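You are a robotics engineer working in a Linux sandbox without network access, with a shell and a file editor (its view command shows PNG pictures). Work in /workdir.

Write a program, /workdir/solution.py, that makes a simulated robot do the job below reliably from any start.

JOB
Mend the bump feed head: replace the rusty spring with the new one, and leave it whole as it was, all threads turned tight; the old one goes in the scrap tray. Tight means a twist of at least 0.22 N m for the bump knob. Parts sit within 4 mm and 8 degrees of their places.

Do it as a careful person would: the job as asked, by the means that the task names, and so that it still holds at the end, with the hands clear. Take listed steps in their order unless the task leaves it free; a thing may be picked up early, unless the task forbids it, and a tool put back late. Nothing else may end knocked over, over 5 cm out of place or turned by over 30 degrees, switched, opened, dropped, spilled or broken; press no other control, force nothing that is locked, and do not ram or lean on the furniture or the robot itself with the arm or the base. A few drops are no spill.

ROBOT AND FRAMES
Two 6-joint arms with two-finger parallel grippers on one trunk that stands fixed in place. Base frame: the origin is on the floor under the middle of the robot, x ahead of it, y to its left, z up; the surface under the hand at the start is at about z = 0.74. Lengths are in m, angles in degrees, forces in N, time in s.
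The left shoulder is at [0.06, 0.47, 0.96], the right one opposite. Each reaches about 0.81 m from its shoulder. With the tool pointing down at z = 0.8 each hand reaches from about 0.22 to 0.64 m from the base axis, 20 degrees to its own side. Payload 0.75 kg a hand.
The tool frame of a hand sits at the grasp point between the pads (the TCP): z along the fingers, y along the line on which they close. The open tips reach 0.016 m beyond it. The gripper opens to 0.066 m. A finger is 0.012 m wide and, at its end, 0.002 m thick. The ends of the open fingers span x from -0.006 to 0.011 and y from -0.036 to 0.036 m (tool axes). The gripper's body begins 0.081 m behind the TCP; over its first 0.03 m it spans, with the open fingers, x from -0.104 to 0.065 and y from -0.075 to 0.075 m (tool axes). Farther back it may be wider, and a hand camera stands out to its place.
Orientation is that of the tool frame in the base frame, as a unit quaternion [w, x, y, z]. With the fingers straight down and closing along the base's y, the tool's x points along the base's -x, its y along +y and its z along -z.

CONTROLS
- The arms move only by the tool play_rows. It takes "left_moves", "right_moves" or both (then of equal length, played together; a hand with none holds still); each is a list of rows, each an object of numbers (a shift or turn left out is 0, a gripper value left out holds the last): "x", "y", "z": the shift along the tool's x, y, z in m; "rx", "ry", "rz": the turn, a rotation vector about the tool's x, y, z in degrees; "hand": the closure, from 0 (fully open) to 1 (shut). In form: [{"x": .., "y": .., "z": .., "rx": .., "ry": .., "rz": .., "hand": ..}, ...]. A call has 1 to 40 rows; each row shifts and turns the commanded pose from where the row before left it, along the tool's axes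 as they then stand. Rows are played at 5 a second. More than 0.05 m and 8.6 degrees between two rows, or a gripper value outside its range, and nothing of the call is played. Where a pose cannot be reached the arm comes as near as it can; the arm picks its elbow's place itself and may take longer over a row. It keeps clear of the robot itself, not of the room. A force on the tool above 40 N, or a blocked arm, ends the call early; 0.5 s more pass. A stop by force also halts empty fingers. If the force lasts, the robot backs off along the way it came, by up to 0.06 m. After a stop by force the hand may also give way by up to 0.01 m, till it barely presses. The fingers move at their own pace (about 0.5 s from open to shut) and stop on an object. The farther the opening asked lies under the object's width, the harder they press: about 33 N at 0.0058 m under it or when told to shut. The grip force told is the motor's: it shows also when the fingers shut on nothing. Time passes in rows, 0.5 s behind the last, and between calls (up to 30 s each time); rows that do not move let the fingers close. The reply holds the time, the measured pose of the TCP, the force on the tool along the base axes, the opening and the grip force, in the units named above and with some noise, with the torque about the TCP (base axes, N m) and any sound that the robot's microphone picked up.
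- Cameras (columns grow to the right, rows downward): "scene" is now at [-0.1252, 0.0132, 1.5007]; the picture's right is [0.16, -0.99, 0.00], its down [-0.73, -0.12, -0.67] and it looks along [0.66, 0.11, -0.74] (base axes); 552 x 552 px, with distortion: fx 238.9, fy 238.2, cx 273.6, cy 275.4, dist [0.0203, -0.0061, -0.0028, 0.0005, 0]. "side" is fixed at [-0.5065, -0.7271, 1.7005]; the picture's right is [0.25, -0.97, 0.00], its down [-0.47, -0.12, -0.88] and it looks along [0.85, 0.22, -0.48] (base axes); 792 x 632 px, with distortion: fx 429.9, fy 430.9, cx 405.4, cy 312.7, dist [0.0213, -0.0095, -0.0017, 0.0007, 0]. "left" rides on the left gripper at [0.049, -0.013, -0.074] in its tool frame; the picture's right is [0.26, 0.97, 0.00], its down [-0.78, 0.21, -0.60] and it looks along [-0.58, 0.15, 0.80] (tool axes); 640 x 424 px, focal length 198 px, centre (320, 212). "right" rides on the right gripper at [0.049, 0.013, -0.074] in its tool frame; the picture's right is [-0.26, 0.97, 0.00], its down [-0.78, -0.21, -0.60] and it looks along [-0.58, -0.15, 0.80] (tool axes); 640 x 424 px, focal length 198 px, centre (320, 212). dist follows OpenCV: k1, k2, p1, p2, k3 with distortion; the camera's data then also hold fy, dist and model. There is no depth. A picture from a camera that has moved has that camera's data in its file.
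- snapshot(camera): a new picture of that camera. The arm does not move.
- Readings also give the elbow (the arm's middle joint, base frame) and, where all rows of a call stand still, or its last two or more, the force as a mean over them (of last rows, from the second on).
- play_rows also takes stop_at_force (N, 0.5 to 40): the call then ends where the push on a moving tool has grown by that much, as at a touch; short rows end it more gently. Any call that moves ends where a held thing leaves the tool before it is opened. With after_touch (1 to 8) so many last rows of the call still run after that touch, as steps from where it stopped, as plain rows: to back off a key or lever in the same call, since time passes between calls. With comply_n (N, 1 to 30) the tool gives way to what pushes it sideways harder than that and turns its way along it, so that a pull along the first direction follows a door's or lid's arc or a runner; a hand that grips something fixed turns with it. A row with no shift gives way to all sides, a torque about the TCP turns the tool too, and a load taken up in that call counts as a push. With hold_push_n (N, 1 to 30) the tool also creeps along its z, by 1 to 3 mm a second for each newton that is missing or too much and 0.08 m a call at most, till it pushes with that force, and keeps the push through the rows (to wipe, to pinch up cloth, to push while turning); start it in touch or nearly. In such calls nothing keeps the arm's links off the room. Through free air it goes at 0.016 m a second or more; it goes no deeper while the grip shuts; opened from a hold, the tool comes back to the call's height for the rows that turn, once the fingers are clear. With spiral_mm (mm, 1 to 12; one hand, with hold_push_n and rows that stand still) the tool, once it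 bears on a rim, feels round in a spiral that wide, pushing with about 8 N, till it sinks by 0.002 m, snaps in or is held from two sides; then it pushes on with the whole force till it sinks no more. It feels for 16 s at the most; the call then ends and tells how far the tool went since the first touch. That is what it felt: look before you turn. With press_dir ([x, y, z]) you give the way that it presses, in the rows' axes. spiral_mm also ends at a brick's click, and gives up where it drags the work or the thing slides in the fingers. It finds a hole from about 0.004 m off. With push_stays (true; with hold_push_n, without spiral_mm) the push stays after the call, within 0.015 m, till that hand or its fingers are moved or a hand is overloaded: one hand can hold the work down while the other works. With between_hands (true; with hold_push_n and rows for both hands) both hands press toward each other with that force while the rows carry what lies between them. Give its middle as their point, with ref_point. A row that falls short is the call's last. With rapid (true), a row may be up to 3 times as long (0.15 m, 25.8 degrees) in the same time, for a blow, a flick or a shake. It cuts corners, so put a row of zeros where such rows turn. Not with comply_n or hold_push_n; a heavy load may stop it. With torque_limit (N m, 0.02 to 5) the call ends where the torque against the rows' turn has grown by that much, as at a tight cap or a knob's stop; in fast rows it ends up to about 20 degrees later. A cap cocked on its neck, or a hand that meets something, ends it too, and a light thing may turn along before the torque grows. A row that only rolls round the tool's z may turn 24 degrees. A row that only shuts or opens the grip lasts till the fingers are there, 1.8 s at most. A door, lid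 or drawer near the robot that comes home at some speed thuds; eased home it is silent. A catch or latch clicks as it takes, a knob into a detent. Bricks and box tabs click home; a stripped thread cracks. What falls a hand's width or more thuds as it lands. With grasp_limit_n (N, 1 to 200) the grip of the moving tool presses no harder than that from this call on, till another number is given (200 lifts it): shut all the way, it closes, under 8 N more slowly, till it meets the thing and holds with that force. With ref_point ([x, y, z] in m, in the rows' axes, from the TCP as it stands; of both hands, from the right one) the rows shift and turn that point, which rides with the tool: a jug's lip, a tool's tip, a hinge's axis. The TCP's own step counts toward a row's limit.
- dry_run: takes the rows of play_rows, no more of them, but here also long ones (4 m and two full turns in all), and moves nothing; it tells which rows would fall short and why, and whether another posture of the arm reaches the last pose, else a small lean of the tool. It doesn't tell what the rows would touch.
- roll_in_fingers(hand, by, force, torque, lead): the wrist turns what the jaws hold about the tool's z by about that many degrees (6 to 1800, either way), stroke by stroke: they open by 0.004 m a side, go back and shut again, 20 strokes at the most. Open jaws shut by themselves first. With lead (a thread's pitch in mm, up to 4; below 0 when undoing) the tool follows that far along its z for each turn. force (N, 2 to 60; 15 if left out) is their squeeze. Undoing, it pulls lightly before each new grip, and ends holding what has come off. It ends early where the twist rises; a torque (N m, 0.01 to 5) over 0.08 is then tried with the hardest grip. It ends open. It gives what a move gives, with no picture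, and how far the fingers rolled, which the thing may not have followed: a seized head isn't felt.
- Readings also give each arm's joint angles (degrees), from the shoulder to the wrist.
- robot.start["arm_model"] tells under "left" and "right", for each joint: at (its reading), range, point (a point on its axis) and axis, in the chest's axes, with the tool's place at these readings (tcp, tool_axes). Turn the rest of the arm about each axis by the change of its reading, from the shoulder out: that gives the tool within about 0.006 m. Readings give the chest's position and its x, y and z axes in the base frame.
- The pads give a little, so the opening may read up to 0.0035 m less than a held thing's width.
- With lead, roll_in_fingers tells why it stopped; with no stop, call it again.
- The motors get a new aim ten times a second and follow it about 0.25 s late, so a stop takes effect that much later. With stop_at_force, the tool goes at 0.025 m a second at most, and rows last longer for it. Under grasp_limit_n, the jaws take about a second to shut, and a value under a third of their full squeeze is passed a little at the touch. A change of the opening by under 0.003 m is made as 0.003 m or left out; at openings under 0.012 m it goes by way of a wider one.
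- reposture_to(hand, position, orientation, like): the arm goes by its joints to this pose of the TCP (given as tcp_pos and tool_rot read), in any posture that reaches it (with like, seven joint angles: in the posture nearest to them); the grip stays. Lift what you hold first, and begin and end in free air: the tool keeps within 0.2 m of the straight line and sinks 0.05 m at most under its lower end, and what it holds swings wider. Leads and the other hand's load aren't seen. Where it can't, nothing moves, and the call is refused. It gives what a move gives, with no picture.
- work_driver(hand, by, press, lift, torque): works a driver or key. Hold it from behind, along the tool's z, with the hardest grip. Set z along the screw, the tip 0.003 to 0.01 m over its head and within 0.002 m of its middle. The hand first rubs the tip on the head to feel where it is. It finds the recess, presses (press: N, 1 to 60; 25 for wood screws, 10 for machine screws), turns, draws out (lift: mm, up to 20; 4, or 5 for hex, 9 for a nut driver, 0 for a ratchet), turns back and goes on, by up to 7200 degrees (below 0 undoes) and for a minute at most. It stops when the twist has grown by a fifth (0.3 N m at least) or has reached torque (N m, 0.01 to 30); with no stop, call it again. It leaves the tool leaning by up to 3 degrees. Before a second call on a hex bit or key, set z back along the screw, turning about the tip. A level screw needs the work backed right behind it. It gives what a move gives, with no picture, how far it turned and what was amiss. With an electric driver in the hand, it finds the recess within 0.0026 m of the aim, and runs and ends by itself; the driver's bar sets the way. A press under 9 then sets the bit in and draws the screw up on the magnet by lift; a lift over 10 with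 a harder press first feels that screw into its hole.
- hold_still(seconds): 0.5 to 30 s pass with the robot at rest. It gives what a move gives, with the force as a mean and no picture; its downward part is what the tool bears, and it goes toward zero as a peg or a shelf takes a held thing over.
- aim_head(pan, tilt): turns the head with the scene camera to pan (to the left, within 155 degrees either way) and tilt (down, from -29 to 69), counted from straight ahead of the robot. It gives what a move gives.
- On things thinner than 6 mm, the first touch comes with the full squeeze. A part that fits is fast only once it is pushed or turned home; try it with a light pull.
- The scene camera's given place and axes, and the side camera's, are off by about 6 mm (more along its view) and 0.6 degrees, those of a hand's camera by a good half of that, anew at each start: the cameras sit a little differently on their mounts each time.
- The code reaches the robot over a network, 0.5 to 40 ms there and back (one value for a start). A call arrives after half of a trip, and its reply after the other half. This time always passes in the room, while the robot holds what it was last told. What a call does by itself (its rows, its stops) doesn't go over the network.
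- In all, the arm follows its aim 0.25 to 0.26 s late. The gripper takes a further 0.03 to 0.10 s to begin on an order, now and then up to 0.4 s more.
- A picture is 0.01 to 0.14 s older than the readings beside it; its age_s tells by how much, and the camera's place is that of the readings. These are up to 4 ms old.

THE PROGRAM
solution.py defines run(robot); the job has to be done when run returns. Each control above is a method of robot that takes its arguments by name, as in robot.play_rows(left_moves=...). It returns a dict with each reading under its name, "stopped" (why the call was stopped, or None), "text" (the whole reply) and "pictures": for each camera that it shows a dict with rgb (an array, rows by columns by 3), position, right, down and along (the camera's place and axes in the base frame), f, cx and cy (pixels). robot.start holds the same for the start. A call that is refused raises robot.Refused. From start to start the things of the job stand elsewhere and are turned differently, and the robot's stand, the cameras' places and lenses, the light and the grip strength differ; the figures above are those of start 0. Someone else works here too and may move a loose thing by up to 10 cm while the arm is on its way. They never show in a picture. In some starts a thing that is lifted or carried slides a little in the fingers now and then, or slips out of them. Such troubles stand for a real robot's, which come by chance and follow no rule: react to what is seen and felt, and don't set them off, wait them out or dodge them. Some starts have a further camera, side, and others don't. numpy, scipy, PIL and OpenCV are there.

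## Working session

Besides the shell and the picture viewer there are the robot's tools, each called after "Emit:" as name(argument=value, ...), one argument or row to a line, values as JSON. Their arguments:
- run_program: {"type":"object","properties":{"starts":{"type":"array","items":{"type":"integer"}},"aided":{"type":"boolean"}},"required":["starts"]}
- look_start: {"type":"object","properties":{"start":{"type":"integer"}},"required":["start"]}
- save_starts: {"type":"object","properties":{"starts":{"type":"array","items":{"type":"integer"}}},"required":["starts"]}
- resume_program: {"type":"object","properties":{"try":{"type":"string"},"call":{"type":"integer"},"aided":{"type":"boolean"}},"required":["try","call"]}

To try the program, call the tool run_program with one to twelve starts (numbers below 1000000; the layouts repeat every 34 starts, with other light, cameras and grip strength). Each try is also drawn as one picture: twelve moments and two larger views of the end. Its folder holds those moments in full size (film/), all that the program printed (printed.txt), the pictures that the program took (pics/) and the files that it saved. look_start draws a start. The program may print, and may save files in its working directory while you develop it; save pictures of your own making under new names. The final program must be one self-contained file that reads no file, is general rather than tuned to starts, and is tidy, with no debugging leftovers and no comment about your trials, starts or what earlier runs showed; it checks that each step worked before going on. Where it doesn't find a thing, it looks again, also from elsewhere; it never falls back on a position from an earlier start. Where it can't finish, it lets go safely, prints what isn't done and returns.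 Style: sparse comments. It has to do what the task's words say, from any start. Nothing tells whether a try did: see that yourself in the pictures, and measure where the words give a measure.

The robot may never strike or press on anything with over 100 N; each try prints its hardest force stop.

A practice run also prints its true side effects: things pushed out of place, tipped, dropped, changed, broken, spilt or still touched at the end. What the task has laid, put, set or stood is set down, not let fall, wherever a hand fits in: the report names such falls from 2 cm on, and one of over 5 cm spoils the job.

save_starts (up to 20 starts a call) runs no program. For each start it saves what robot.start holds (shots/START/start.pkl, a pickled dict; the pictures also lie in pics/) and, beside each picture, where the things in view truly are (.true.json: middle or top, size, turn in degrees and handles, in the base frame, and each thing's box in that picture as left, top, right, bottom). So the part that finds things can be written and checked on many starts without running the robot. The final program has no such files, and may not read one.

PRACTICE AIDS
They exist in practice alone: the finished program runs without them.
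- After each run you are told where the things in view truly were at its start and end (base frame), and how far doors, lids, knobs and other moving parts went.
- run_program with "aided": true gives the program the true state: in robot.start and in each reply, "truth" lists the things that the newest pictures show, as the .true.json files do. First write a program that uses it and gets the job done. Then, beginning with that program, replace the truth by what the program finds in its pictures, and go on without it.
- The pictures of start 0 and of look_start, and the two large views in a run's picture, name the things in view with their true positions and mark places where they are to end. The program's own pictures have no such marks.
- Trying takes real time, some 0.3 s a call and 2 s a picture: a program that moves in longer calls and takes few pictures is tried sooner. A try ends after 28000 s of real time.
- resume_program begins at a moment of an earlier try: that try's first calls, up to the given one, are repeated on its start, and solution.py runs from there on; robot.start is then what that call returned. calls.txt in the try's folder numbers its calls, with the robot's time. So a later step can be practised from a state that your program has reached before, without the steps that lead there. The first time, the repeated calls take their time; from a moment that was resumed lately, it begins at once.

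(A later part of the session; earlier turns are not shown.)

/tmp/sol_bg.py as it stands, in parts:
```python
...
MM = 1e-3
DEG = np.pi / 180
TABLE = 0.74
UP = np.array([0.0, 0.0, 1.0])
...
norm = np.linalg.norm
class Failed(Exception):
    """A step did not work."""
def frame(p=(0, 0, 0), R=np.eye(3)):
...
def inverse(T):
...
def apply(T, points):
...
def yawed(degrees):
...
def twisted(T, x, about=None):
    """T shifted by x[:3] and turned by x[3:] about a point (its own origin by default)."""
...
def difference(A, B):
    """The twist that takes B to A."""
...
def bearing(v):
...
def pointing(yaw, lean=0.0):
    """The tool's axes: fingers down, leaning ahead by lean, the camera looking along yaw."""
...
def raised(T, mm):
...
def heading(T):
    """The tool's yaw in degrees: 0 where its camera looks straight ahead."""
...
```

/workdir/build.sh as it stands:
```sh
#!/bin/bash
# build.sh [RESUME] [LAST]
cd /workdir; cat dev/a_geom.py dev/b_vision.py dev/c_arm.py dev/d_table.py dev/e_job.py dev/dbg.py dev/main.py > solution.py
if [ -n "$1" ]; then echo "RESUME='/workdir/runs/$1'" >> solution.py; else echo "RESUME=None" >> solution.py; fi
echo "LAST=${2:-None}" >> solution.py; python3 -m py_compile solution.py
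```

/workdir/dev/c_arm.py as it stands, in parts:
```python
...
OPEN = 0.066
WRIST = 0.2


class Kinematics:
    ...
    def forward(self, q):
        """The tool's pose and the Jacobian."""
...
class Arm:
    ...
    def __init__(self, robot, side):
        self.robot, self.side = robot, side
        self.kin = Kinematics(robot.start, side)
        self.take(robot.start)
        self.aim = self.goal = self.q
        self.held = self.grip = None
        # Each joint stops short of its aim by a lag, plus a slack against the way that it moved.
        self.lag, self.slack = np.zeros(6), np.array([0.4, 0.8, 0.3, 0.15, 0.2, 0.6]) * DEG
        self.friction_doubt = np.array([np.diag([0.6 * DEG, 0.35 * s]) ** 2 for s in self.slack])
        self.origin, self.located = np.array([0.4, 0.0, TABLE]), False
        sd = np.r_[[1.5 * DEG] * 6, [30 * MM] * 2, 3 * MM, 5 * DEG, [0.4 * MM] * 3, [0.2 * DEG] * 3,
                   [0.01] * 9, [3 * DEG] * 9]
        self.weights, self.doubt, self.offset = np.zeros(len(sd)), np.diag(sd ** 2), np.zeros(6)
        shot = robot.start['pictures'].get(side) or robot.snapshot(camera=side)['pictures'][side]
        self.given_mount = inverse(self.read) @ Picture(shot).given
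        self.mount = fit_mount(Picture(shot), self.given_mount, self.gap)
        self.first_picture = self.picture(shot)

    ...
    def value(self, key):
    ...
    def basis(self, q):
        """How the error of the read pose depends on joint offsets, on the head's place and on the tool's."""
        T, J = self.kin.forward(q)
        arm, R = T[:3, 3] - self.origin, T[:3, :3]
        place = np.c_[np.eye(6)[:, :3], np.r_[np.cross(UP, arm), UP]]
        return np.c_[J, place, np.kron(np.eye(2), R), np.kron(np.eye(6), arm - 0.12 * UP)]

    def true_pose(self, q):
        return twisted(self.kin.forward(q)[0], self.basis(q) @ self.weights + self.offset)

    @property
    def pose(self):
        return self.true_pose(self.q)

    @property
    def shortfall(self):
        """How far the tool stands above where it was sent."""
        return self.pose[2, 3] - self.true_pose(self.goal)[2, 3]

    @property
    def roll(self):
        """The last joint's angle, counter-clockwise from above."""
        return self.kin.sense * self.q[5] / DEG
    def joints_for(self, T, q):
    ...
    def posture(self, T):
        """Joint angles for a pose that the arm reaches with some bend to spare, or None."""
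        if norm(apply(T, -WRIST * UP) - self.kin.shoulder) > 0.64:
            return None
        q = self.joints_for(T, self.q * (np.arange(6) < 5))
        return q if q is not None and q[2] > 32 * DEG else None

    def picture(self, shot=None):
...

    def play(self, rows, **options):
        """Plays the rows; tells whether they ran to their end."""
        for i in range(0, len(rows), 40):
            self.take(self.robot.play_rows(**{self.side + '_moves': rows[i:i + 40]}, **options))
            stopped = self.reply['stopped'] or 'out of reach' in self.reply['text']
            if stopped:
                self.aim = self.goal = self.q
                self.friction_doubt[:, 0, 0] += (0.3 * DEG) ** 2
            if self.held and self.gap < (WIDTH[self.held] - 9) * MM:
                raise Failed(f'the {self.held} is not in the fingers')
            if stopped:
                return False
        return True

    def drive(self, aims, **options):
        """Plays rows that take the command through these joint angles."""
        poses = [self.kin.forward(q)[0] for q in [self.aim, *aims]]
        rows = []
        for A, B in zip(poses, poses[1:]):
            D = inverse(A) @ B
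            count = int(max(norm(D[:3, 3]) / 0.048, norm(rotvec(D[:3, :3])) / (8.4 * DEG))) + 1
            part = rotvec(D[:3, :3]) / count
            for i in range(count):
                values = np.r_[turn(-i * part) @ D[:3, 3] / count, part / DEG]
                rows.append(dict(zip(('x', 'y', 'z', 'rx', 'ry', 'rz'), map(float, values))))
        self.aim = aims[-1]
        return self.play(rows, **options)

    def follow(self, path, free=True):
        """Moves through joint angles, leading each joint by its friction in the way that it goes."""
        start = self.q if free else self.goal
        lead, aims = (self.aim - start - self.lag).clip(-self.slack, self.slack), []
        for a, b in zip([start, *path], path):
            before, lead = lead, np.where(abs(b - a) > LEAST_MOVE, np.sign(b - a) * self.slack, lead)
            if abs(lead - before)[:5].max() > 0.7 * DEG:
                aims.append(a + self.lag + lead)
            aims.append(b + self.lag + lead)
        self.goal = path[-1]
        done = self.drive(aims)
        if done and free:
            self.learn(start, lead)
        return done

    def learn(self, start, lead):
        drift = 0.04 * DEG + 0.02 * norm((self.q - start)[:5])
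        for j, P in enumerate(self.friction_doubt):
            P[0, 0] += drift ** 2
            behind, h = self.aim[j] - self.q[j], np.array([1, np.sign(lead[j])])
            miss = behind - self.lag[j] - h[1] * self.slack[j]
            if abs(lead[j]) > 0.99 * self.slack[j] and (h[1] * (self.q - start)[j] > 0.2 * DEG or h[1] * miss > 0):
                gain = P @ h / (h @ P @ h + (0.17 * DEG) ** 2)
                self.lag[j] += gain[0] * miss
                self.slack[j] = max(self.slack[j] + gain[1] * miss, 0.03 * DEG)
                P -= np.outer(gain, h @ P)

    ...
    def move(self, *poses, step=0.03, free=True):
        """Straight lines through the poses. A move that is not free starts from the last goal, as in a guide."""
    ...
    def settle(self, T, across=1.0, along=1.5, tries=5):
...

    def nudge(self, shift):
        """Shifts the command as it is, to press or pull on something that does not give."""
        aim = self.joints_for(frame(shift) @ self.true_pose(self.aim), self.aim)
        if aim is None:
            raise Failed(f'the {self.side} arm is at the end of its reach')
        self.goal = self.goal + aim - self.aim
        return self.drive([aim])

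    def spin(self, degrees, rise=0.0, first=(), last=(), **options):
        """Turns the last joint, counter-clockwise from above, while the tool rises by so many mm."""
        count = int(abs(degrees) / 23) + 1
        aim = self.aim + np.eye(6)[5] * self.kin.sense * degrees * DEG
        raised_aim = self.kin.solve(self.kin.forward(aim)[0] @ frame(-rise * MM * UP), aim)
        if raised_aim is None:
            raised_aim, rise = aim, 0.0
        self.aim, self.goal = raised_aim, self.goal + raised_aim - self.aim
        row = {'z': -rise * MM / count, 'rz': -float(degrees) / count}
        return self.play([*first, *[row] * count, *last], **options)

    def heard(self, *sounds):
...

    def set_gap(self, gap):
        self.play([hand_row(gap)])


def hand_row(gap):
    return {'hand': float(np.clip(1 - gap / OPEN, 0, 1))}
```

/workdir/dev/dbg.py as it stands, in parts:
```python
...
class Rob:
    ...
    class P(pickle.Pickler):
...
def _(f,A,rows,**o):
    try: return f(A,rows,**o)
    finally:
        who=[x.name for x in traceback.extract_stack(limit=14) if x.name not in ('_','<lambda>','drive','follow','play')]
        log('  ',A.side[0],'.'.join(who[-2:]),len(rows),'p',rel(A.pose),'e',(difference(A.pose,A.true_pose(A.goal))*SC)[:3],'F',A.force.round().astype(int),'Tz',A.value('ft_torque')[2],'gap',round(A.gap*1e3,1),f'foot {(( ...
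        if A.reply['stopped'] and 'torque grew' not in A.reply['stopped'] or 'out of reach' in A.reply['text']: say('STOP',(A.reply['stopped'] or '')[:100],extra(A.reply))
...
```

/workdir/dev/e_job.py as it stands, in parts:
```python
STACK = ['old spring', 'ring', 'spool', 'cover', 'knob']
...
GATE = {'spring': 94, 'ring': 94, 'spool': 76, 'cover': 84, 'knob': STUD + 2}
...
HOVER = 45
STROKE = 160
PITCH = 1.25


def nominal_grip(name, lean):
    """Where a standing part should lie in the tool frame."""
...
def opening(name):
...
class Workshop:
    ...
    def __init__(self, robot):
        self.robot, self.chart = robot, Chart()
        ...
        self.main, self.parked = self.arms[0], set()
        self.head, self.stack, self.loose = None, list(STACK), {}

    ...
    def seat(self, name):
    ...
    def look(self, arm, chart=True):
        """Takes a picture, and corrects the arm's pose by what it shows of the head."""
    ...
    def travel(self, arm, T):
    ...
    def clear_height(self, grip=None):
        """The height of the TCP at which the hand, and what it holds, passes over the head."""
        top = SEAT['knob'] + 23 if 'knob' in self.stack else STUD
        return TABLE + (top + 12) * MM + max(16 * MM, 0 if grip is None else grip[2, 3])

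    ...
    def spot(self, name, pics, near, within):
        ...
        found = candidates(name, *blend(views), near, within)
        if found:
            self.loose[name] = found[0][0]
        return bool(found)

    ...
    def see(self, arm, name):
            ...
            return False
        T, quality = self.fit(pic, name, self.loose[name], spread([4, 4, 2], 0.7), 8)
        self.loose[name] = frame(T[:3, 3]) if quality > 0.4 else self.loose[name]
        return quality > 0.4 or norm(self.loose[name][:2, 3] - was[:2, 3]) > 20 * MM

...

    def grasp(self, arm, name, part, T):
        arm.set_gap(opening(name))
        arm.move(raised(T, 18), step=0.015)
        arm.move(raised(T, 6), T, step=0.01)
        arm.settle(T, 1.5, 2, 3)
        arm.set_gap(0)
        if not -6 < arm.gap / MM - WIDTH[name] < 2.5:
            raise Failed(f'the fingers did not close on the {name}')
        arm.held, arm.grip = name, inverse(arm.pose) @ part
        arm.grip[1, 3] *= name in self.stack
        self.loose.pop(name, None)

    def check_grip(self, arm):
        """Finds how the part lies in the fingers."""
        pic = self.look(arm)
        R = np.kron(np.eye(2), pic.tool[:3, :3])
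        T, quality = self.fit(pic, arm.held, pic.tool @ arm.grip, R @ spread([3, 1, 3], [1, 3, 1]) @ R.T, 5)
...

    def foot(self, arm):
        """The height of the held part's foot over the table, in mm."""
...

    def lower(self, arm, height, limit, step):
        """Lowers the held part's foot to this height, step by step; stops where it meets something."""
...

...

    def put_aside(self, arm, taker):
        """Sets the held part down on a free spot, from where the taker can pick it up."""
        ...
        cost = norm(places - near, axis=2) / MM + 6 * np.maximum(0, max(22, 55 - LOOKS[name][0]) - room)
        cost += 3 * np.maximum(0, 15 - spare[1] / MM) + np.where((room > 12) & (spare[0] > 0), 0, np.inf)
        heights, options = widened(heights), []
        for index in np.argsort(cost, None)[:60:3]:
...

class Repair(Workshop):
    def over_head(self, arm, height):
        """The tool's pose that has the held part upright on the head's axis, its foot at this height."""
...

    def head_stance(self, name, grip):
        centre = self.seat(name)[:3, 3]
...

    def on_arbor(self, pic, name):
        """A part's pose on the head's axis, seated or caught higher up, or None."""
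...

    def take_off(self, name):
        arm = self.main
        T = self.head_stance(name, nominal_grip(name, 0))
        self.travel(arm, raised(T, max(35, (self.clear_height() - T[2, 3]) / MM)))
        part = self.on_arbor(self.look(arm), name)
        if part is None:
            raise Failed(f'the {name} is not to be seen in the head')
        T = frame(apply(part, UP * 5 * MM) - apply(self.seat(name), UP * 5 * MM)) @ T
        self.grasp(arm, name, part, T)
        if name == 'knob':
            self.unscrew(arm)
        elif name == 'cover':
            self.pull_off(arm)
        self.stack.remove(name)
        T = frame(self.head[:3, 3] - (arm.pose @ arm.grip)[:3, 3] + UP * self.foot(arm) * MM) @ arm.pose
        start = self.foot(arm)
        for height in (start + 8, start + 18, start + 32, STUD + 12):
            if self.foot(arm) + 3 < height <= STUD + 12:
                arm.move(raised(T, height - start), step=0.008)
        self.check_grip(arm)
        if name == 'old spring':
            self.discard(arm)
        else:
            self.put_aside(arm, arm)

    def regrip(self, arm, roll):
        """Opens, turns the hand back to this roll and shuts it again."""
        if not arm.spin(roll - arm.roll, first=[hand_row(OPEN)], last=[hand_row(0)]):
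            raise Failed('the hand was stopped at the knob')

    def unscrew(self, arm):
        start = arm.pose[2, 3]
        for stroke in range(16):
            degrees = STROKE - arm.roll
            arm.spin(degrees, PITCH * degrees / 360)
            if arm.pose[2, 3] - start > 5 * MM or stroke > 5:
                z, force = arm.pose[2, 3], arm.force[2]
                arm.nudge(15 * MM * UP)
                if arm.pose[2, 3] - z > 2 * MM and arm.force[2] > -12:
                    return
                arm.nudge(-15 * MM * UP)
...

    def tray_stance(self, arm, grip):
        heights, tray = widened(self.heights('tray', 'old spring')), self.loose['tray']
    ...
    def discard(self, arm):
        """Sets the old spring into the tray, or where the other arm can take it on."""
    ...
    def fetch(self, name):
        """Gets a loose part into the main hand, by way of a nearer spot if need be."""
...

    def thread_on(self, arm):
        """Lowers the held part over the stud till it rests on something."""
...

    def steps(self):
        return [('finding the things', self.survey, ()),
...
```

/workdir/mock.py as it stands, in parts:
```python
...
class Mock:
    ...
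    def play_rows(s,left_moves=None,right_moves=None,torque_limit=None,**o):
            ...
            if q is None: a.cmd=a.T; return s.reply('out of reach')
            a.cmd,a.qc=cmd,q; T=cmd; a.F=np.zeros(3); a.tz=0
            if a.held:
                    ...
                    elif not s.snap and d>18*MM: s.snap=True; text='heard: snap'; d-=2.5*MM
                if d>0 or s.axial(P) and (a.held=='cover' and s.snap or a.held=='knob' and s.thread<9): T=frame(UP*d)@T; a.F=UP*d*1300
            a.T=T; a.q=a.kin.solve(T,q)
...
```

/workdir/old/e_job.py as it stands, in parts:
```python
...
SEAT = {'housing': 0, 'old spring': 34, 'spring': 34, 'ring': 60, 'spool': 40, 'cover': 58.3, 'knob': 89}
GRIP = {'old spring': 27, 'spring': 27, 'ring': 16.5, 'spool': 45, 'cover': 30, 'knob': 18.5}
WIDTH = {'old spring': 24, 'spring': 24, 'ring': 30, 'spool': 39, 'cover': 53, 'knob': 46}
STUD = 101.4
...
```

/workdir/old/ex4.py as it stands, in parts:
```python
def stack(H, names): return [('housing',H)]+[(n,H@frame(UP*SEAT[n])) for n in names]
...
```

```bash
cd /workdir
python3 - <<'EOF'
import re
p='dev/c_arm.py'; s=open(p).read()
def rep(a,b):
    global s
    assert s.count(a)==1,(s.count(a),a); s=s.replace(a,b)
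rep("WRIST = 0.2\n","WRIST = 0.2\nBODY = 0.245\n")
rep("np.array([0.4, 0.8, 0.3, 0.15, 0.2, 0.6]) * DEG","np.array([0.3, 0.65, 0.42, 0.2, 0.12, 0.4]) * DEG")
rep('''    @property
    def shortfall(self):
        """How far the tool stands above where it was sent."""
        return self.pose[2, 3] - self.true_pose(self.goal)[2, 3]
''','''    @property
    def give(self):
        """How many mm the command must go beyond a touch, up or down, for each newton."""
        return (self.kin.forward(self.q)[1][2] ** 2).sum() / 0.5
''')
rep('''        return q if q is not None and q[2] > 32 * DEG else None
''','''        if q is None or q[2] < 32 * DEG or T[2, 3] < TABLE + 0.15 and self.kin.forward(q)[0][0, 3] < BODY:
            return None
        return q

    def neutral(self, q):
        """The aim at which the joints rest at q with no push either way. The shoulder sags with the reach."""
        reach = norm((self.kin.forward(q)[0][:3, 3] - self.kin.shoulder)[:2])
        return q + self.lag + np.eye(6)[1] * 3 * DEG * (0.37 - reach)
''')
rep('''    def play(self, rows, **options):''','''    def correct_height(self, error):
        """Corrects the arm's pose by a touch, which shows that the tool is so much higher than reckoned."""
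        row = self.basis(self.q)[2]
        gain = self.doubt @ row / (row @ self.doubt @ row + (1.5 * MM) ** 2)
        self.weights, self.doubt = self.weights + gain * error, self.doubt - np.outer(gain, row @ self.doubt)

    def play(self, rows, **options):''')
rep('''    def drive(self, aims, **options):
        """Plays rows that take the command through these joint angles."""''','''    def drive(self, aims, then=(), **options):
        """Plays rows that take the command through these joint angles."""''')
rep("        return self.play(rows, **options)\n\n    def follow","        return self.play([*rows, *then], **options)\n\n    def follow")
rep("(self.aim - start - self.lag).clip","(self.aim - self.neutral(start)).clip")
rep("aims.append(a + self.lag + lead)","aims.append(self.neutral(a) + lead)")
rep("aims.append(b + self.lag + lead)","aims.append(self.neutral(b) + lead)")
rep('''        for j, P in enumerate(self.friction_doubt):
            P[0, 0] += drift ** 2
            behind, h = self.aim[j] - self.q[j], np.array([1, np.sign(lead[j])])
            miss = behind - self.lag[j] - h[1] * self.slack[j]
''','''        for j, (P, behind) in enumerate(zip(self.friction_doubt, self.aim - self.neutral(self.q))):
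            P[0, 0] += drift ** 2
            h = np.array([1, np.sign(lead[j])])
            miss = behind - h[1] * self.slack[j]
''')
rep("drift = 0.04 * DEG + 0.02 * norm","drift = 0.03 * DEG + 0.012 * norm")
rep("(0.17 * DEG) ** 2)","(0.22 * DEG) ** 2)")
rep('''    def nudge(self, shift):
        """Shifts the command as it is, to press or pull on something that does not give."""
        aim = self.joints_for(frame(shift) @ self.true_pose(self.aim), self.aim)
        if aim is None:
            raise Failed(f'the {self.side} arm is at the end of its reach')
        self.goal = self.goal + aim - self.aim
        return self.drive([aim])
''','''    def step(self, rise, correction=np.zeros(6)):
        """Raises the goal by so many mm, whatever holds the tool; tells how far the tool rose."""
        start = self.pose[2, 3]
        self.move(raised(twisted(self.true_pose(self.goal), correction), rise), step=0.004, free=False)
        return (self.pose[2, 3] - start) / MM

    def ease(self, then=(), **options):
        """Takes all push and pull off the tool, where it stands."""
        self.goal = self.q
        return self.drive([self.neutral(self.q)], then, **options)
''')
rep("def spin(self, degrees, rise=0.0, first=(), last=(), **options):","def spin(self, degrees, rise=0.0, **options):")
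rep("self.play([*first, *[row] * count, *last], **options)","self.play([row] * count, **options)")
rep('''    def set_gap(self, gap):
        self.play([hand_row(gap)])


def hand_row(gap):
    return {'hand': float(np.clip(1 - gap / OPEN, 0, 1))}
''','''    def set_gap(self, gap, force=200):
        self.ease([{'hand': float(np.clip(1 - gap / OPEN, 0, 1))}], grasp_limit_n=force)
''')
open(p,'w').write(s)

p='dev/e_job.py'; s=open(p).read()
rep("(top + 12) * MM","(top + 15) * MM")
rep('''        if found:
            self.loose[name] = found[0][0]
''','''        if found:
            self.loose[name] = found[0][0] @ frame(R=yawed(self.yaws.get(name, 0)))
''')
rep("self.head, self.stack, self.loose = None, list(STACK), {}","self.head, self.stack, self.loose, self.yaws = None, list(STACK), {}, {}")
rep("self.loose[name] = frame(T[:3, 3]) if quality > 0.4 else self.loose[name]","if quality > 0.4:\n            self.loose[name][:3, 3] = T[:3, 3]")
a=s.index("    def grasp(self"); b=s.index("    def check_grip")
s=s[:a]+'''    def grasp(self, arm, name, part, T):
        arm.set_gap(opening(name))
        arm.move(raised(T, 18), step=0.015)
        arm.move(raised(T, 6), T, step=0.01)
        arm.settle(T, 1.5, 1.8, 3)
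        self.close_on(arm, name, part)
        arm.grip[1, 3] *= name in self.stack
        self.loose.pop(name, None)

    def close_on(self, arm, name, part, force=200):
        arm.set_gap(0, force)
        if not -6 < arm.gap / MM - WIDTH[name] < 2.5:
            raise Failed(f'the fingers did not close on the {name}')
        arm.held, arm.grip = name, inverse(arm.pose) @ part

'''+s[b:]
a=s.index("    def lower(self"); b=s.index("    def put_aside")
s=s[:a]+'''    def lower(self, arm, height, force=7):
        """Lowers the held part till it bears on something, which is expected at about this height."""
        while self.foot(arm) > height - 14:
            step = np.clip(self.foot(arm) - height - 3, np.clip(5 * arm.give, 2, 4), 8)
            sunk = -arm.step(-step)
            if arm.force[2] > force + 6 * (sunk > 0.6 * step):
                break

    def release(self, arm):
        name, T = arm.held, arm.pose @ arm.grip
        arm.held = None
        arm.set_gap(opening(name))
        arm.move(raised(arm.pose, HOVER), step=0.015)
        return T

    def set_down(self, arm, T):
        name, height = arm.held, ((T @ arm.grip)[2, 3] - TABLE) / MM
        self.travel(arm, raised(T, 14))
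        self.lower(arm, height)
        if abs(height - self.foot(arm)) < 7:
            arm.correct_height((height - self.foot(arm)) * MM)
        T = self.release(arm)
        self.yaws[name] = bearing(T[:3, 0])
        self.loose[name] = frame(T[:3, 3], yawed(self.yaws[name]))

'''+s[b:]
rep('''        cost += 3 * np.maximum(0, 15 - spare[1] / MM) + np.where((room > 12) & (spare[0] > 0), 0, np.inf)
''','''        cost += 3 * np.maximum(0, 15 - spare[1] / MM) + 4 * np.maximum(0, BODY + 0.04 - places[..., 0]) / MM
        cost[(room < 12) | (spare[0] < 0)] = np.inf
''')
a=s.index("    def head_stance"); b=s.index("    def on_arbor")
s=s[:a]+'''    def head_stance(self, name):
        grip = nominal_grip(name, 0)
        yaw = bearing(self.head[:3, 3] - self.main.kin.shoulder)
        return frame(self.seat(name)[:3, 3], yawed(yaw)) @ inverse(grip)

'''+s[b:]
a=s.index("    def take_off"); b=s.index("    def tray_stance")
s=s[:a]+'''    def take_off(self, name):
        arm = self.main
        T = self.head_stance(name)
        self.travel(arm, raised(T, max(35, (self.clear_height() - T[2, 3]) / MM)))
        part = self.on_arbor(self.look(arm), name)
        if part is None:
            raise Failed(f'the {name} is not to be seen in the head')
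        if part[2, 3] - self.seat(name)[2, 3] < 4 * MM:
            part = self.seat(name)
        T = frame(apply(part, UP * 5 * MM) - apply(self.seat(name), UP * 5 * MM)) @ T
        self.grasp(arm, name, part, T)
        if name == 'knob':
            self.unscrew(arm)
        elif name == 'cover' and not self.pull(arm, 32):
            raise Failed('the cover does not come off')
        self.stack.remove(name)
        self.lift_out(arm)
        self.check_grip(arm)
        if name == 'old spring':
            self.discard(arm)
        else:
            self.put_aside(arm, arm)

    def lift_out(self, arm):
        """Draws the held part straight up, clear of the stud."""
        arm.goal, step = arm.q, 6
        while self.foot(arm) < STUD + 10:
            arm.step(min(step, STUD + 14 - self.foot(arm)), 0.5 * self.off_axis(arm) * (np.arange(6) < 2))
            if arm.force[2] < -16:
                raise Failed(f'the {arm.held} is stuck')
            step *= 1.6

    def pull(self, arm, force):
        """Pulls on the held part till the reading shows this force; tells whether it came free."""
        risen = 0.0
        while risen < 3.5:
            if arm.force[2] < -force:
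                return False
            risen += arm.step(np.clip(4 * arm.give, 1.5, 4))
        return True

    def regrip(self, arm, roll, height, force=200):
        """Opens, turns the hand back to this roll and takes the knob again, its foot at this height."""
        arm.held = None
        arm.set_gap(OPEN)
        arm.spin(roll - arm.roll)
        arm.settle(frame(raised(self.head, height + GRIP['knob'])[:3, 3], pointing(heading(arm.pose))), 2, 1.8, 3)
        self.close_on(arm, 'knob', raised(self.head, height), force)

    def unscrew(self, arm):
        height = self.foot(arm)
        for _ in range(16):
            rise = PITCH * (STROKE - arm.roll) / 360
            arm.spin(STROKE - arm.roll, rise)
            height = min(height + rise, THREAD)
            if height > THREAD - 4 and self.pull(arm, 9):
                return
            self.regrip(arm, -STROKE, height)
        raise Failed('the knob does not come off')

'''+s[b:]
rep('''    def head_stance(self, name):''','''    def off_axis(self, arm):
        return difference(self.over_head(arm, self.foot(arm)), arm.pose)

    def head_stance(self, name):''')
rep("PITCH = 1.25\n","PITCH = 1.35\nTHREAD = 98.5\n")
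a=s.index("    def thread_on"); b=s.index("    def steps")
s=s[:a]+'''    def steer(self, arm, height):
        """Lowers the held part to this height in short steps, edging it onto the head's axis."""
        while self.foot(arm) > height + 1.5 and arm.force[2] < 8:
            error = self.off_axis(arm)
            arm.step(-np.clip(self.foot(arm) - height, 2.5, 5), error * (0.7 if norm(error[:2]) > 0.6 * MM else 0))

    def thread_on(self, arm):
        """Lowers the held part over the stud till it rests on something; tells whether that is its place."""
        name = arm.held
        self.check_grip(arm)
        arm.move(self.over_head(arm, max(STUD + 12, GATE[name] + 18)))
        self.steer(arm, GATE[name] + 8)
        self.check_grip(arm)
        self.steer(arm, GATE[name])
        if norm(self.off_axis(arm)[:2]) > 2 * MM:
            return False
        rest = {'knob': THREAD, 'cover': SEAT['cover'] + 3}.get(name, SEAT[name])
        self.lower(arm, rest, 7 if name == 'knob' else 9)
        return self.foot(arm) < rest + (1.7 if name == 'knob' else 4)

    def put_on(self, name):
        arm = self.main
        self.fetch(name)
        T = self.seat(name) @ inverse(arm.grip)
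        if name in ('spring', 'knob') or arm.posture(T) is None:
            T = self.head_stance(name)
        self.travel(arm, raised(T, STUD + 18 - SEAT[name]))
        if name == 'knob':
            arm.spin(STROKE - arm.roll)
        for _ in range(5):
            if self.thread_on(arm):
                break
            self.lift_out(arm)
        else:
            raise Failed(f'the {name} does not go on')
        if name == 'cover':
            self.press_home(arm)
        elif name == 'knob':
            self.screw_on(arm)
        self.release(arm)
        self.stack.append(name)
        if name == 'knob':
            arm.spin(-arm.roll)
        part = self.on_arbor(self.look(arm), name)
        if part is None or part[2, 3] - self.seat(name)[2, 3] > (2 if name in ('cover', 'knob') else 4.5) * MM:
            raise Failed(f'the {name} is not seated')

    def press_home(self, arm):
        while arm.force[2] < 34 and not arm.heard('snap', 'click') and self.foot(arm) > SEAT['cover'] - 8:
            arm.step(-3.5 * arm.give)

    def screw_on(self, arm):
        """Turns the knob down and tight. A softer grip slips before the thread can come to harm."""
        height, drag = THREAD, 0.0
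        for _ in range(14):
            start = arm.roll
            free = arm.spin(-STROKE - start, PITCH * (-STROKE - start) / 360, torque_limit=0.15)
            if free:
                drag = arm.value('ft_torque')[2]
            elif self.tighten(arm, drag):
                return
            height = max(height + PITCH * (arm.roll - start) / 360, SEAT['knob'])
            self.regrip(arm, STROKE, height, 20)
        raise Failed('the knob does not get tight')

    def tighten(self, arm, drag):
        for _ in range(20):
            if arm.roll < -STROKE - 8:
                break
            arm.spin(-2)
            if arm.value('ft_torque')[2] > max(drag, 0.1) + 0.33:
                return True
        return False

'''+s[b:]
open(p,'w').write(s)
p='dev/dbg.py'; s=open(p).read()
rep("'drive','follow','play')","'drive','follow','play','ease','move')")
open(p,'w').write(s)
EOF
grep -n "shortfall\|nudge\|hand_row" dev/[a-e]*.py; ./build.sh && timeout 500 python3 mock.py 3 20 2>&1 | cut -c1-200
```

```text
--- 3 []
[18 21s] head [366.6  67.7] left {'tray': ('[  29.4 -249.7]', 90), 'spring': ('[ 81.4 -83.7]', 0)}
[159 207s] FAILED in 6 putting the spring in Failed('the fingers did not close on the spring')
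[159 207s] real 9 cpu 14
    {'old spring': (-90, 137, 0), 'ring': (13, 261, 0), 'spool': (-78, 217, 0), 'cover': (26, 147, 0), 'knob': (-72, 121, 0), 'spring': (78, -86, 0)} 9.6 False
--- 20 []
[24 30s] head [471.  -69.3] right {'tray': ('[  13.  -132.7]', 162), 'spring': ('[  9.  149.3]', 0)}
FALL knob 0.00527370650678205
FALL knob 0.006662454475465984
[336 439s] DONE
[336 439s] real 18 cpu 43
    {'old spring': (1, 0, 4), 'ring': (0, 1, 60), 'spool': (0, 0, 40), 'cover': (0, 1, 58), 'knob': (-1, 3, 89), 'spring': (0, 1, 34)} 0.0 True
```

```bash
cd /workdir && grep -A32 "===== 6" /tmp/mock/3/log.txt | cut -c1-170; grep -A22 "===== 5" /tmp/mock/3/log.txt | cut -c1-170 | tail -12;  grep -A50 "===== 10" /tmp/mock/20/log.txt | cut -c1-170 | tail -36
```

```text
 149   192 ===== 6 putting the spring in
 150   195    l park.go 16 p [-86.1 332.1 267.1] e [ 0.6  0.3 -2.9] F [0 0 0] Tz 0 gap 42.0   ['']
 151   199    r travel.go 18 p [ 77.7 -80.9  71.6] e [-3.3  3.3 -0.5] F [0 0 0] Tz 0 gap 66.0   ['']
 152   199  LOOK r True 0.71 103 [-0.  -0.7  0.1 -0.  -0.2  0.1]
 152   199  CAND spring [('[ 83.4 -81.7]', 0, 0.84), ('[147.4 -83.7]', 0, 0.39), ('[ 143.4 -115.7]', 0, 0.37)]
 152   199  FIT spring 0.86 105 from [ 83.4 -81.7   0. ] to [ 81.5 -83.6   0.2] tilt 0.2
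 153   201    r grasp.set_gap 2 p [ 80.8 -80.4  80.4] e [3.3 1.2 8.6] F [0 0 0] Tz 0 gap 42.0   ['']
 154   202    r take.grasp 4 p [ 84.1 -86.7  45.1] e [ 3.  -2.5 -0.1] F [0 0 0] Tz 0 gap 42.0   ['']
 155   203    r take.grasp 4 p [ 79.7 -83.   27.1] e [-1.4  1.1 -0.1] F [0 0 0] Tz 0 gap 42.0   ['']
 156   204    r grasp.settle 1 p [ 82.9 -85.5  27.3] e [ 1.8 -1.4  0.1] F [0 0 0] Tz 0 gap 42.0   ['']
 157   205    r grasp.settle 1 p [ 79.5 -82.9  27.3] e [-1.6  1.3  0.1] F [0 0 0] Tz 0 gap 42.0   ['']
 158   205    r grasp.settle 1 p [ 82.9 -85.5  27.2] e [ 1.8 -1.4 -0. ] F [0 0 0] Tz 0 gap 42.0   ['']
 159   207    r close_on.set_gap 2 p [ 85.  -82.5  35.7] e [2.2 3.  8.5] F [0 0 0] Tz 0 gap 0.0   ['']
 159   207 # FAILED in 6 putting the spring in Failed('the fingers did not close on the spring')
 159   207 Traceback (most recent call last):
  File "solution.py", line 1358, in run
    step(*args)
    ~~~~^^^^^^^
  File "solution.py", line 1207, in put_on
    self.fetch(name)
    ~~~~~~~~~~^^^^^^
  File "solution.py", line 1179, in fetch
    arm, lean = self.take(name)
                ~~~~~~~~~^^^^^^
  File "solution.py", line 969, in take
    self.grasp(arm, name, self.loose[name], frame(self.loose[name][:3, 3] - was) @ T)
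    ~~~~~~~~~~^^^^^^^^^^^^^^^^^^^^^^^^^^^^^^^^^^^^^^^^^^^^^^^^^^^^^^^^^^^^^^^^^^^^^^^
  File "solution.py", line 978, in grasp
    self.close_on(arm, name, part)
    ~~~~~~~~~~~~~^^^^^^^^^^^^^^^^^
  File "solution.py", line 985, in close_on
    raise Failed(f'the fingers did not close on the {name}')
Failed: the fingers did not close on the spring
 139   181    l lift_out.step 8 p [  1.5  -0.5 121.7] e [ 0.4 -0.5  3.6] F [0 0 0] Tz 0 gap 22.5 foot 93.1  ['']
 140   182    l lift_out.step 7 p [  1.5  -0.4 143.9] e [ 0.3 -0.4  3.5] F [0 0 0] Tz 0 gap 22.5 foot 115.3  ['']
 141   182  LOOK l True 0.76 361 [ 0.  -0.1 -0.   0.   0.  -0. ]
 141   182  FIT old spring 0.87 49 from [ -0.4   0.  115.4] to [  0.1  -0.2 114.8] tilt 0.3
 142   185    l travel.go 9 p [ -65.4 -116.7   44.7] e [ 0.1 -0.4  1.5] F [0 0 0] Tz 0 gap 22.5 foot 15.5  ['']
 143   186    l lower.step 3 p [ -65.4 -116.2   35.3] e [0.1 0.  0.1] F [0 0 0] Tz 0 gap 22.5 foot 6.1  ['']
 144   187    l lower.step 1 p [ -65.5 -116.2   31.5] e [0.1 0.1 0.2] F [0 0 0] Tz 0 gap 22.5 foot 2.3  ['']
 145   187    l lower.step 1 p [ -65.5 -116.2   28.6] e [0.1 0.1 1.1] F [0 0 1] Tz 0 gap 22.5 foot -0.6  ['']
 146   188    l lower.step 1 p [ -65.5 -116.2   28.6] e [0.1 0.1 5. ] F [0 0 6] Tz 0 gap 22.5 foot -0.6  ['']
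 147   189    l lower.step 1 p [ -65.5 -116.2   28.6] e [0.1 0.1 8.9] F [ 0  0 11] Tz 0 gap 22.5 foot -0.6  ['']
 148   190    l release.set_gap 2 p [ -64.2 -116.3   30.9] e [ 1.2 -0.1  2.1] F [0 0 0] Tz 0 gap 42.0   ['']
 149   192    l set_down.release 5 p [ -63.8 -117.    80. ] e [ 0.5 -0.7  4.1] F [0 0 0] Tz 0 gap 42.0   ['']
 287   347    r steer.step 2 p [ -0.    0.1 130.3] e [-0.1  0.5 -0.2] F [0 0 0] Tz 0 gap 44.5 foot 111.4  ['']
 288   347  LOOK r True 0.69 189 [-0.  -0.3 -0.2  0.1 -0.   0. ]
 288   347  FIT knob 0.83 60 from [  0.2   0.1 111.4] to [  0.3   0.1 111.4] tilt 0.3
 289   348    r steer.step 2 p [  0.    0.1 125.2] e [-0.1  0.5 -0.3] F [0 0 0] Tz 0 gap 44.5 foot 106.4  ['']
 290   349    r steer.step 1 p [ -0.    0.  122.2] e [-0.1  0.5 -0.3] F [0 0 0] Tz 0 gap 44.5 foot 103.4  ['']
 291   350    r lower.step 2 p [  0.1   0.  118.3] e [ 0.   0.5 -0.2] F [0 0 0] Tz 0 gap 44.5 foot 99.5  ['']
 292   351    r lower.step 2 p [  0.1   0.1 116.8] e [0.  0.5 2.3] F [0 0 3] Tz 0.1 gap 44.5 foot 98.0  ['']
 293   352    r lower.step 2 p [  0.1   0.1 116.8] e [0.  0.6 6.3] F [0 0 8] Tz 0.1 gap 44.5 foot 98.0  ['']
 294   355    r screw_on.spin 14 p [  0.1  -0.1 115.7] e [-0.   0.5  6.4] F [0 0 9] Tz 0.1 gap 44.5 foot 96.9  ['']
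 295   356    r regrip.set_gap 2 p [  0.    0.4 115.7] e [-0.1  0.5  0. ] F [ 0  0 -1] Tz 0.1 gap 66.0   ['']
 296   360    r regrip.spin 14 p [ -0.1   0.7 116.4] e [-0.1  0.6  0.7] F [0 0 0] Tz 0 gap 66.0   ['']
 297   360    r regrip.settle 1 p [ -0.5   0.7 115.9] e [-0.5  0.7  0.1] F [0 0 0] Tz 0 gap 66.0   ['']
 298   362    r close_on.set_gap 2 p [ -0.3   1.1 116.6] e [0.1 0.4 0.7] F [0 0 0] Tz 0 gap 44.5   ['']
 299   365    r screw_on.spin 14 p [ -0.2   0.9 115.4] e [0.1 0.4 0.7] F [0 0 0] Tz 0.1 gap 44.5 foot 96.1  ['']
 300   366    r regrip.set_gap 2 p [ -0.1   1.3 115.5] e [0.1 0.4 0. ] F [ 0  0 -1] Tz 0.1 gap 66.0   ['']
 301   370    r regrip.spin 14 p [ -0.2   1.5 116.2] e [0.2 0.4 0.7] F [0 0 0] Tz 0 gap 66.0   ['']
 302   371    r close_on.set_gap 2 p [ -0.    1.9 116.9] e [0.1 0.4 0.7] F [0 0 0] Tz 0 gap 44.5   ['']
 303   374    r screw_on.spin 14 p [  0.    1.7 115.8] e [0.1 0.4 0.8] F [0 0 0] Tz 0.1 gap 44.5 foot 95.0  ['']
 304   376    r regrip.set_gap 2 p [  0.1   2.2 115.7] e [ 0.1  0.5 -0.1] F [ 0  0 -1] Tz 0.1 gap 66.0   ['']
 305   379    r regrip.spin 14 p [ -0.1   2.3 116.6] e [0.  0.4 0.8] F [0 0 0] Tz 0 gap 66.0   ['']
 306   380    r regrip.settle 1 p [  0.2  -0.  113.4] e [ 0.2 -0.   0. ] F [0 0 0] Tz 0 gap 66.0   ['']
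 307   381    r close_on.set_gap 2 p [  0.3   0.4 114.1] e [0.1 0.4 0.7] F [0 0 0] Tz 0 gap 44.5   ['']
 308   384    r screw_on.spin 14 p [  0.3   0.2 113. ] e [0.  0.4 0.7] F [0 0 0] Tz 0.1 gap 44.5 foot 93.7  ['']
 309   386    r regrip.set_gap 2 p [  0.4   0.6 113. ] e [0.  0.4 0. ] F [ 0  0 -1] Tz 0.1 gap 66.0   ['']
 310   389    r regrip.spin 14 p [  0.3   0.8 113.7] e [0.1 0.4 0.7] F [0 0 0] Tz 0 gap 66.0   ['']
 311   391    r close_on.set_gap 2 p [  0.3   1.2 114.4] e [0.  0.4 0.7] F [0 0 0] Tz 0 gap 44.5   ['']
 312   394    r screw_on.spin 14 p [  0.5   1.  113.3] e [0.  0.3 0.8] F [0 0 0] Tz 0.1 gap 44.5 foot 92.6  ['']
 313   395    r regrip.set_gap 2 p [  0.4   1.4 113.3] e [-0.   0.4  0. ] F [ 0  0 -1] Tz 0.1 gap 66.0   ['']
 314   399    r regrip.spin 14 p [  0.4   1.5 114. ] e [0.  0.4 0.7] F [0 0 0] Tz 0 gap 66.0   ['']
 315   399    r regrip.settle 1 p [  0.1  -0.  111.1] e [ 0.1 -0.   0. ] F [0 0 0] Tz 0 gap 66.0   ['']
 316   401    r close_on.set_gap 2 p [  0.2   0.4 111.8] e [0.1 0.4 0.7] F [0 0 0] Tz 0 gap 44.5   ['']
 317   404    r screw_on.spin 14 p [  0.2   0.2 110.5] e [-0.1  0.3  0.7] F [0 0 0] Tz 0.1 gap 44.5 foot 91.3  ['']
 318   405    r regrip.set_gap 2 p [  0.1   0.5 110.5] e [-0.   0.3  0. ] F [ 0  0 -1] Tz 0.1 gap 66.0   ['']
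 319   409    r regrip.spin 14 p [  0.    0.7 111.2] e [0.  0.4 0.7] F [0 0 0] Tz 0 gap 66.0   ['']
 320   410    r close_on.set_gap 2 p [  0.2   1.1 111.9] e [0.1 0.4 0.7] F [0 0 0] Tz 0 gap 44.5   ['']
 321   413    r screw_on.spin 14 p [  0.2   0.8 110.8] e [-0.   0.3  0.8] F [0 0 0] Tz 0.1 gap 44.5 foot 90.2  ['']
```

```bash
cd /workdir && python3 - <<'EOF'
s=open('mock.py').read()
a="a.cmd,a.qc=cmd,q; T=cmd; a.F=np.zeros(3); a.tz=0"
assert a in s
s=s.replace(a,"""a.cmd,a.qc=cmd,q; sl=np.array([.3,.62,.42,.15,.1,.3])*DEG; qn=q-np.eye(6)[1]*DEG*(1.2-3*norm((cmd[:3,3]-a.kin.shoulder)[:2]))
            qf=a.q.clip(qn-sl,qn+sl); T=a.kin.forward(qf)[0]; a.F=UP*4*(qn-qf)[1]/sl[1]; a.tz=0""")
s=s.replace("a.F=UP*d*1300","a.F=a.F+UP*d*1300")
open('mock.py','w').write(s)
EOF
timeout 500 python3 mock.py 3 20 2>&1 | cut -c1-200
```

```text
--- 3 []
[18 21s] head [366.6  67.7] left {'tray': ('[  29.4 -249.7]', 90), 'spring': ('[ 81.4 -83.7]', 0)}
[359 488s] DONE
[359 488s] real 19 cpu 30
    {'old spring': (2, -1, 4), 'ring': (0, 0, 60), 'spool': (0, 0, 40), 'cover': (0, 0, 58), 'knob': (0, -1, 89), 'spring': (0, 0, 34)} 0.0009450992777178668 True
--- 20 []
[24 31s] head [471.1 -69.1] right {'tray': ('[  14.9 -130.9]', 162), 'spring': ('[  8.9 149.1]', 0)}
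[342 470s] DONE
[342 470s] real 19 cpu 59
    {'old spring': (1, -1, 4), 'ring': (0, 0, 60), 'spool': (0, 1, 40), 'cover': (0, 1, 58), 'knob': (0, 0, 89), 'spring': (-1, 0, 34)} 0.0006291537076368801 True
```

Emit:
run_program(
  starts=[1,2,3,8,12,20,25,33],
  aided=true,
)

```text
start 1: the program ran to its end; ended at 462 s after 341 calls; force stops 0; side effects: none; picture: runs/019_start1/film.png
truly, at the start (base frame, m): new spring middle [0.324, 0.281, 0.753], turned 113.0 degrees; wound spool middle [0.37, 0.18, 0.805], turned -90.0 degrees; head cover middle [0.37, 0.18, 0.812], turned -90.0 degrees; bump knob middle [0.37, 0.18, 0.841], turned -90.0 degrees; scrap tray top [0.39, -0.07, 0.744], turned -90.0 degrees; scrap tray middle [0.39, -0.07, 0.751], turned -90.0 degrees; leaflet middle [0.643, 0.122, 0.873], turned -90.0 degrees
truly, at the end (base frame, m): new spring middle [0.37, 0.181, 0.787], turned 88.0 degrees; head cover middle [0.37, 0.18, 0.812], turned -95.0 degrees; bump knob middle [0.37, 0.18, 0.841], turned 156.0 degrees; rusty spring middle [0.397, -0.063, 0.757], turned -126.0 degrees; scrap tray top [0.39, -0.07, 0.744], turned -90.0 degrees; scrap tray middle [0.39, -0.07, 0.751], turned -90.0 degrees
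[18 22s] head [378.9 182.2] left {'tray': ('[   1.1 -254.2]', 84), 'spring': ('[-34.9 107.8]', 0)}
[341 462s] DONE
[341 462s] real 424 cpu 13

start 2: the program ran to its end; ended at 531 s after 367 calls; force stops 0; side effects: none; picture: runs/019_start2/film.png
truly, at the start (base frame, m): new spring middle [0.315, -0.104, 0.753], turned -65.0 degrees; head cover middle [0.47, 0.08, 0.812], turned -90.0 degrees; bump knob middle [0.47, 0.08, 0.841], turned -90.0 degrees; scrap tray top [0.495, -0.05, 0.744], turned -19.0 degrees; scrap tray middle [0.495, -0.05, 0.751], turned -19.0 degrees
truly, at the end (base frame, m): head cover middle [0.47, 0.08, 0.812], turned -91.0 degrees; bump knob middle [0.47, 0.08, 0.841], turned 119.0 degrees; rusty spring middle [0.499, -0.045, 0.757], turned -124.0 degrees; scrap tray top [0.495, -0.05, 0.744], turned -19.0 degrees; hose coupler middle [0.32, 0.675, 0.765], turned -90.0 degrees; nozzle cap middle [0.395, 0.7, 0.748], turned -90.0 degrees
[18 22s] head [478.8  99.9] left {'tray': ('[  33.2 -129.9]', 162), 'spring': ('[-148.8 -201.9]', 0)}
[367 531s] DONE
[367 531s] real 493 cpu 14

start 3: the program ran to its end; ended at 492 s after 352 calls; force stops 0; side effects: none; picture: runs/019_start3/film.png
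truly, at the start (base frame, m): new spring middle [0.448, -0.006, 0.753], turned 73.0 degrees; wound spool middle [0.37, 0.08, 0.805], turned -90.0 degrees; head cover middle [0.37, 0.08, 0.812], turned -90.0 degrees; bump knob middle [0.37, 0.08, 0.841], turned -90.0 degrees; scrap tray top [0.39, -0.17, 0.744], turned -90.0 degrees; scrap tray middle [0.39, -0.17, 0.751], turned -90.0 degrees; leaflet middle [0.616, 0.011, 0.873], turned -100.0 degrees
truly, at the end (base frame, m): new spring middle [0.37, 0.08, 0.787], turned 105.0 degrees; head cover middle [0.37, 0.08, 0.812], turned -89.0 degrees; bump knob middle [0.37, 0.08, 0.841], turned 127.0 degrees; rusty spring middle [0.392, -0.166, 0.757], turned -123.0 degrees; scrap tray top [0.39, -0.17, 0.744], turned -90.0 degrees; scrap tray middle [0.39, -0.17, 0.751], turned -90.0 degrees; hose coupler middle [0.22, 0.675, 0.765], turned -90.0 degrees; nozzle cap middle [0.295, 0.7, 0.748], turned -90.0 degrees
[18 23s] head [366.6  67.7] left {'tray': ('[  29.4 -251.7]', 90), 'spring': ('[ 81.4 -83.7]', 0)}
[352 492s] DONE
[352 492s] real 453 cpu 13

start 8: the program ran to its end; ended at 511 s after 369 calls; force stops 0; side effects: none; picture: runs/019_start8/film.png
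truly, at the start (base frame, m): new spring middle [0.366, -0.085, 0.753], turned -67.0 degrees; head cover middle [0.42, 0.03, 0.812], turned -90.0 degrees; bump knob middle [0.42, 0.03, 0.841], turned -90.0 degrees; scrap tray top [0.44, -0.22, 0.744], turned -90.0 degrees; scrap tray middle [0.44, -0.22, 0.751], turned -90.0 degrees; leaflet middle [0.672, 0.096, 0.873], turned -74.0 degrees
truly, at the end (base frame, m): new spring middle [0.42, 0.03, 0.787], turned -109.0 degrees; wound spool middle [0.419, 0.03, 0.805], turned -96.0 degrees; head cover middle [0.42, 0.03, 0.812], turned -90.0 degrees; bump knob middle [0.42, 0.03, 0.841], turned 135.0 degrees; rusty spring middle [0.444, -0.217, 0.757], turned -112.0 degrees; scrap tray top [0.44, -0.22, 0.744], turned -90.0 degrees; hose coupler middle [0.27, 0.625, 0.765], turned -90.0 degrees; scrap tray middle [0.44, -0.22, 0.751], turned -90.0 degrees; nozzle cap middle [0.345, 0.65, 0.748], turned -90.0 degrees
[18 22s] head [418.7  22.8] left {'tray': ('[  27.3 -252.8]', 90), 'spring': ('[ -50.7 -116.8]', 0)}
[369 511s] DONE
[369 511s] real 489 cpu 13

start 12: the program ran to its end; ended at 497 s after 362 calls; force stops 0; side effects: none; picture: runs/019_start12/film.png
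truly, at the start (base frame, m): new spring middle [0.386, -0.008, 0.753], turned 170.0 degrees; head cover middle [0.37, 0.13, 0.812], turned -90.0 degrees; bump knob middle [0.37, 0.13, 0.841], turned -90.0 degrees; scrap tray top [0.39, -0.12, 0.744], turned -90.0 degrees; scrap tray middle [0.39, -0.12, 0.751], turned -90.0 degrees; leaflet middle [0.591, 0.232, 0.873], turned -90.0 degrees
truly, at the end (base frame, m): head cover middle [0.37, 0.13, 0.812], turned -89.0 degrees; bump knob middle [0.37, 0.13, 0.841], turned 122.0 degrees; rusty spring middle [0.39, -0.118, 0.757], turned -118.0 degrees; scrap tray top [0.39, -0.12, 0.744], turned -90.0 degrees; leaflet middle [0.591, 0.232, 0.873], turned -90.0 degrees; scrap tray middle [0.39, -0.12, 0.751], turned -90.0 degrees; hose coupler middle [0.22, 0.725, 0.765], turned -90.0 degrees; nozzle cap middle [0.295, 0.75, 0.748], turned -90.0 degrees
[18 21s] head [352.8 142.2] left {'tray': ('[  35.2 -250.2]', 96), 'spring': ('[  25.2 -138.2]', 0)}
[362 497s] DONE
[362 497s] real 458 cpu 13

start 20: the program ran to its end; ended at 342 s after 247 calls; force stops 0; side effects: none; picture: runs/019_start20/film.png
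truly, at the start (base frame, m): new spring middle [0.478, 0.077, 0.753], turned 172.0 degrees; wound spool middle [0.47, -0.07, 0.805], turned -90.0 degrees; head cover middle [0.47, -0.07, 0.812], turned -90.0 degrees; bump knob middle [0.47, -0.07, 0.841], turned -90.0 degrees; scrap tray top [0.485, -0.201, 0.744], turned 163.0 degrees; scrap tray middle [0.485, -0.201, 0.751], turned 163.0 degrees; leaflet middle [0.72, -0.023, 0.873], turned -81.0 degrees
truly, at the end (base frame, m): new spring middle [0.471, -0.069, 0.787], turned 146.0 degrees; thrust ring middle [0.471, -0.07, 0.805], turned -89.0 degrees; wound spool middle [0.355, -0.243, 0.765], turned -91.0 degrees; head cover middle [0.339, -0.064, 0.753], turned -78.0 degrees; bump knob middle [0.363, -0.158, 0.751], turned -15.0 degrees; rusty spring middle [0.485, -0.2, 0.757], turned -100.0 degrees; scrap tray top [0.485, -0.201, 0.744], turned 163.0 degrees; scrap tray middle [0.485, -0.201, 0.751], turned 163.0 degrees; hose coupler middle [0.32, 0.525, 0.765], turned -90.0 degrees; nozzle cap middle [0.395, 0.55, 0.748], turned -90.0 degrees; leaflet middle [0.72, -0.023, 0.873], turned -81.0 degrees
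[20 24s] head [457.  -69.4] right {'tray': ('[  15.  -132.6]', 162), 'spring': ('[ 13.  149.4]', 0)}
[247 342s] STOP stopped in row 5 (right hand): the held thing left the tool; the commanded pose is now the measured  
[247 342s] FAILED in 8 putting the spool in Failed('the spool is not in the fingers')
[247 342s] real 309 cpu 11

start 25: the program ran to its end; ended at 494 s after 360 calls; force stops 0; side effects: none; picture: runs/019_start25/film.png
truly, at the start (base frame, m): new spring middle [0.549, -0.176, 0.753], turned -135.0 degrees; head cover middle [0.495, -0.099, 0.812], turned -135.0 degrees; bump knob middle [0.495, -0.099, 0.841], turned -135.0 degrees; scrap tray top [0.352, -0.13, 0.744], turned 134.0 degrees; scrap tray middle [0.352, -0.13, 0.751], turned 134.0 degrees; leaflet middle [0.626, -0.353, 0.873], turned -141.0 degrees
truly, at the end (base frame, m): new spring middle [0.495, -0.097, 0.787], turned -65.0 degrees; head cover middle [0.495, -0.099, 0.812], turned -134.0 degrees; bump knob middle [0.495, -0.099, 0.841], turned 37.0 degrees; rusty spring middle [0.352, -0.129, 0.757], turned -126.0 degrees; scrap tray top [0.352, -0.13, 0.744], turned 134.0 degrees; leaflet middle [0.626, -0.353, 0.873], turned -141.0 degrees; scrap tray middle [0.352, -0.13, 0.751], turned 134.0 degrees
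[18 22s] head [502.7 -66. ] right {'tray': ('[-140.7  -36. ]', 138), 'spring': ('[ 59.3 -74. ]', 0)}
[360 494s] DONE
[360 494s] real 458 cpu 13

start 33: the program ran to its end; ended at 471 s after 356 calls; force stops 0; side effects: none; picture: runs/019_start33/film.png
truly, at the start (base frame, m): new spring middle [0.364, 0.372, 0.753], turned 26.0 degrees; head cover middle [0.37, 0.23, 0.812], turned -90.0 degrees; bump knob middle [0.37, 0.23, 0.841], turned -90.0 degrees; scrap tray top [0.314, 0.037, 0.744], turned -82.0 degrees; leaflet middle [0.651, 0.219, 0.873], turned -85.0 degrees
truly, at the end (base frame, m): head cover middle [0.37, 0.23, 0.812], turned -96.0 degrees; bump knob middle [0.37, 0.23, 0.841], turned 136.0 degrees; rusty spring middle [0.319, 0.038, 0.757], turned -108.0 degrees; scrap tray top [0.314, 0.037, 0.744], turned -82.0 degrees
[18 22s] head [390.2 209.7] left {'tray': ('[ -34.2 -199.7]', 102), 'spring': ('[-18.2 144.3]', 0)}
[356 471s] DONE
[356 471s] real 442 cpu 13
```

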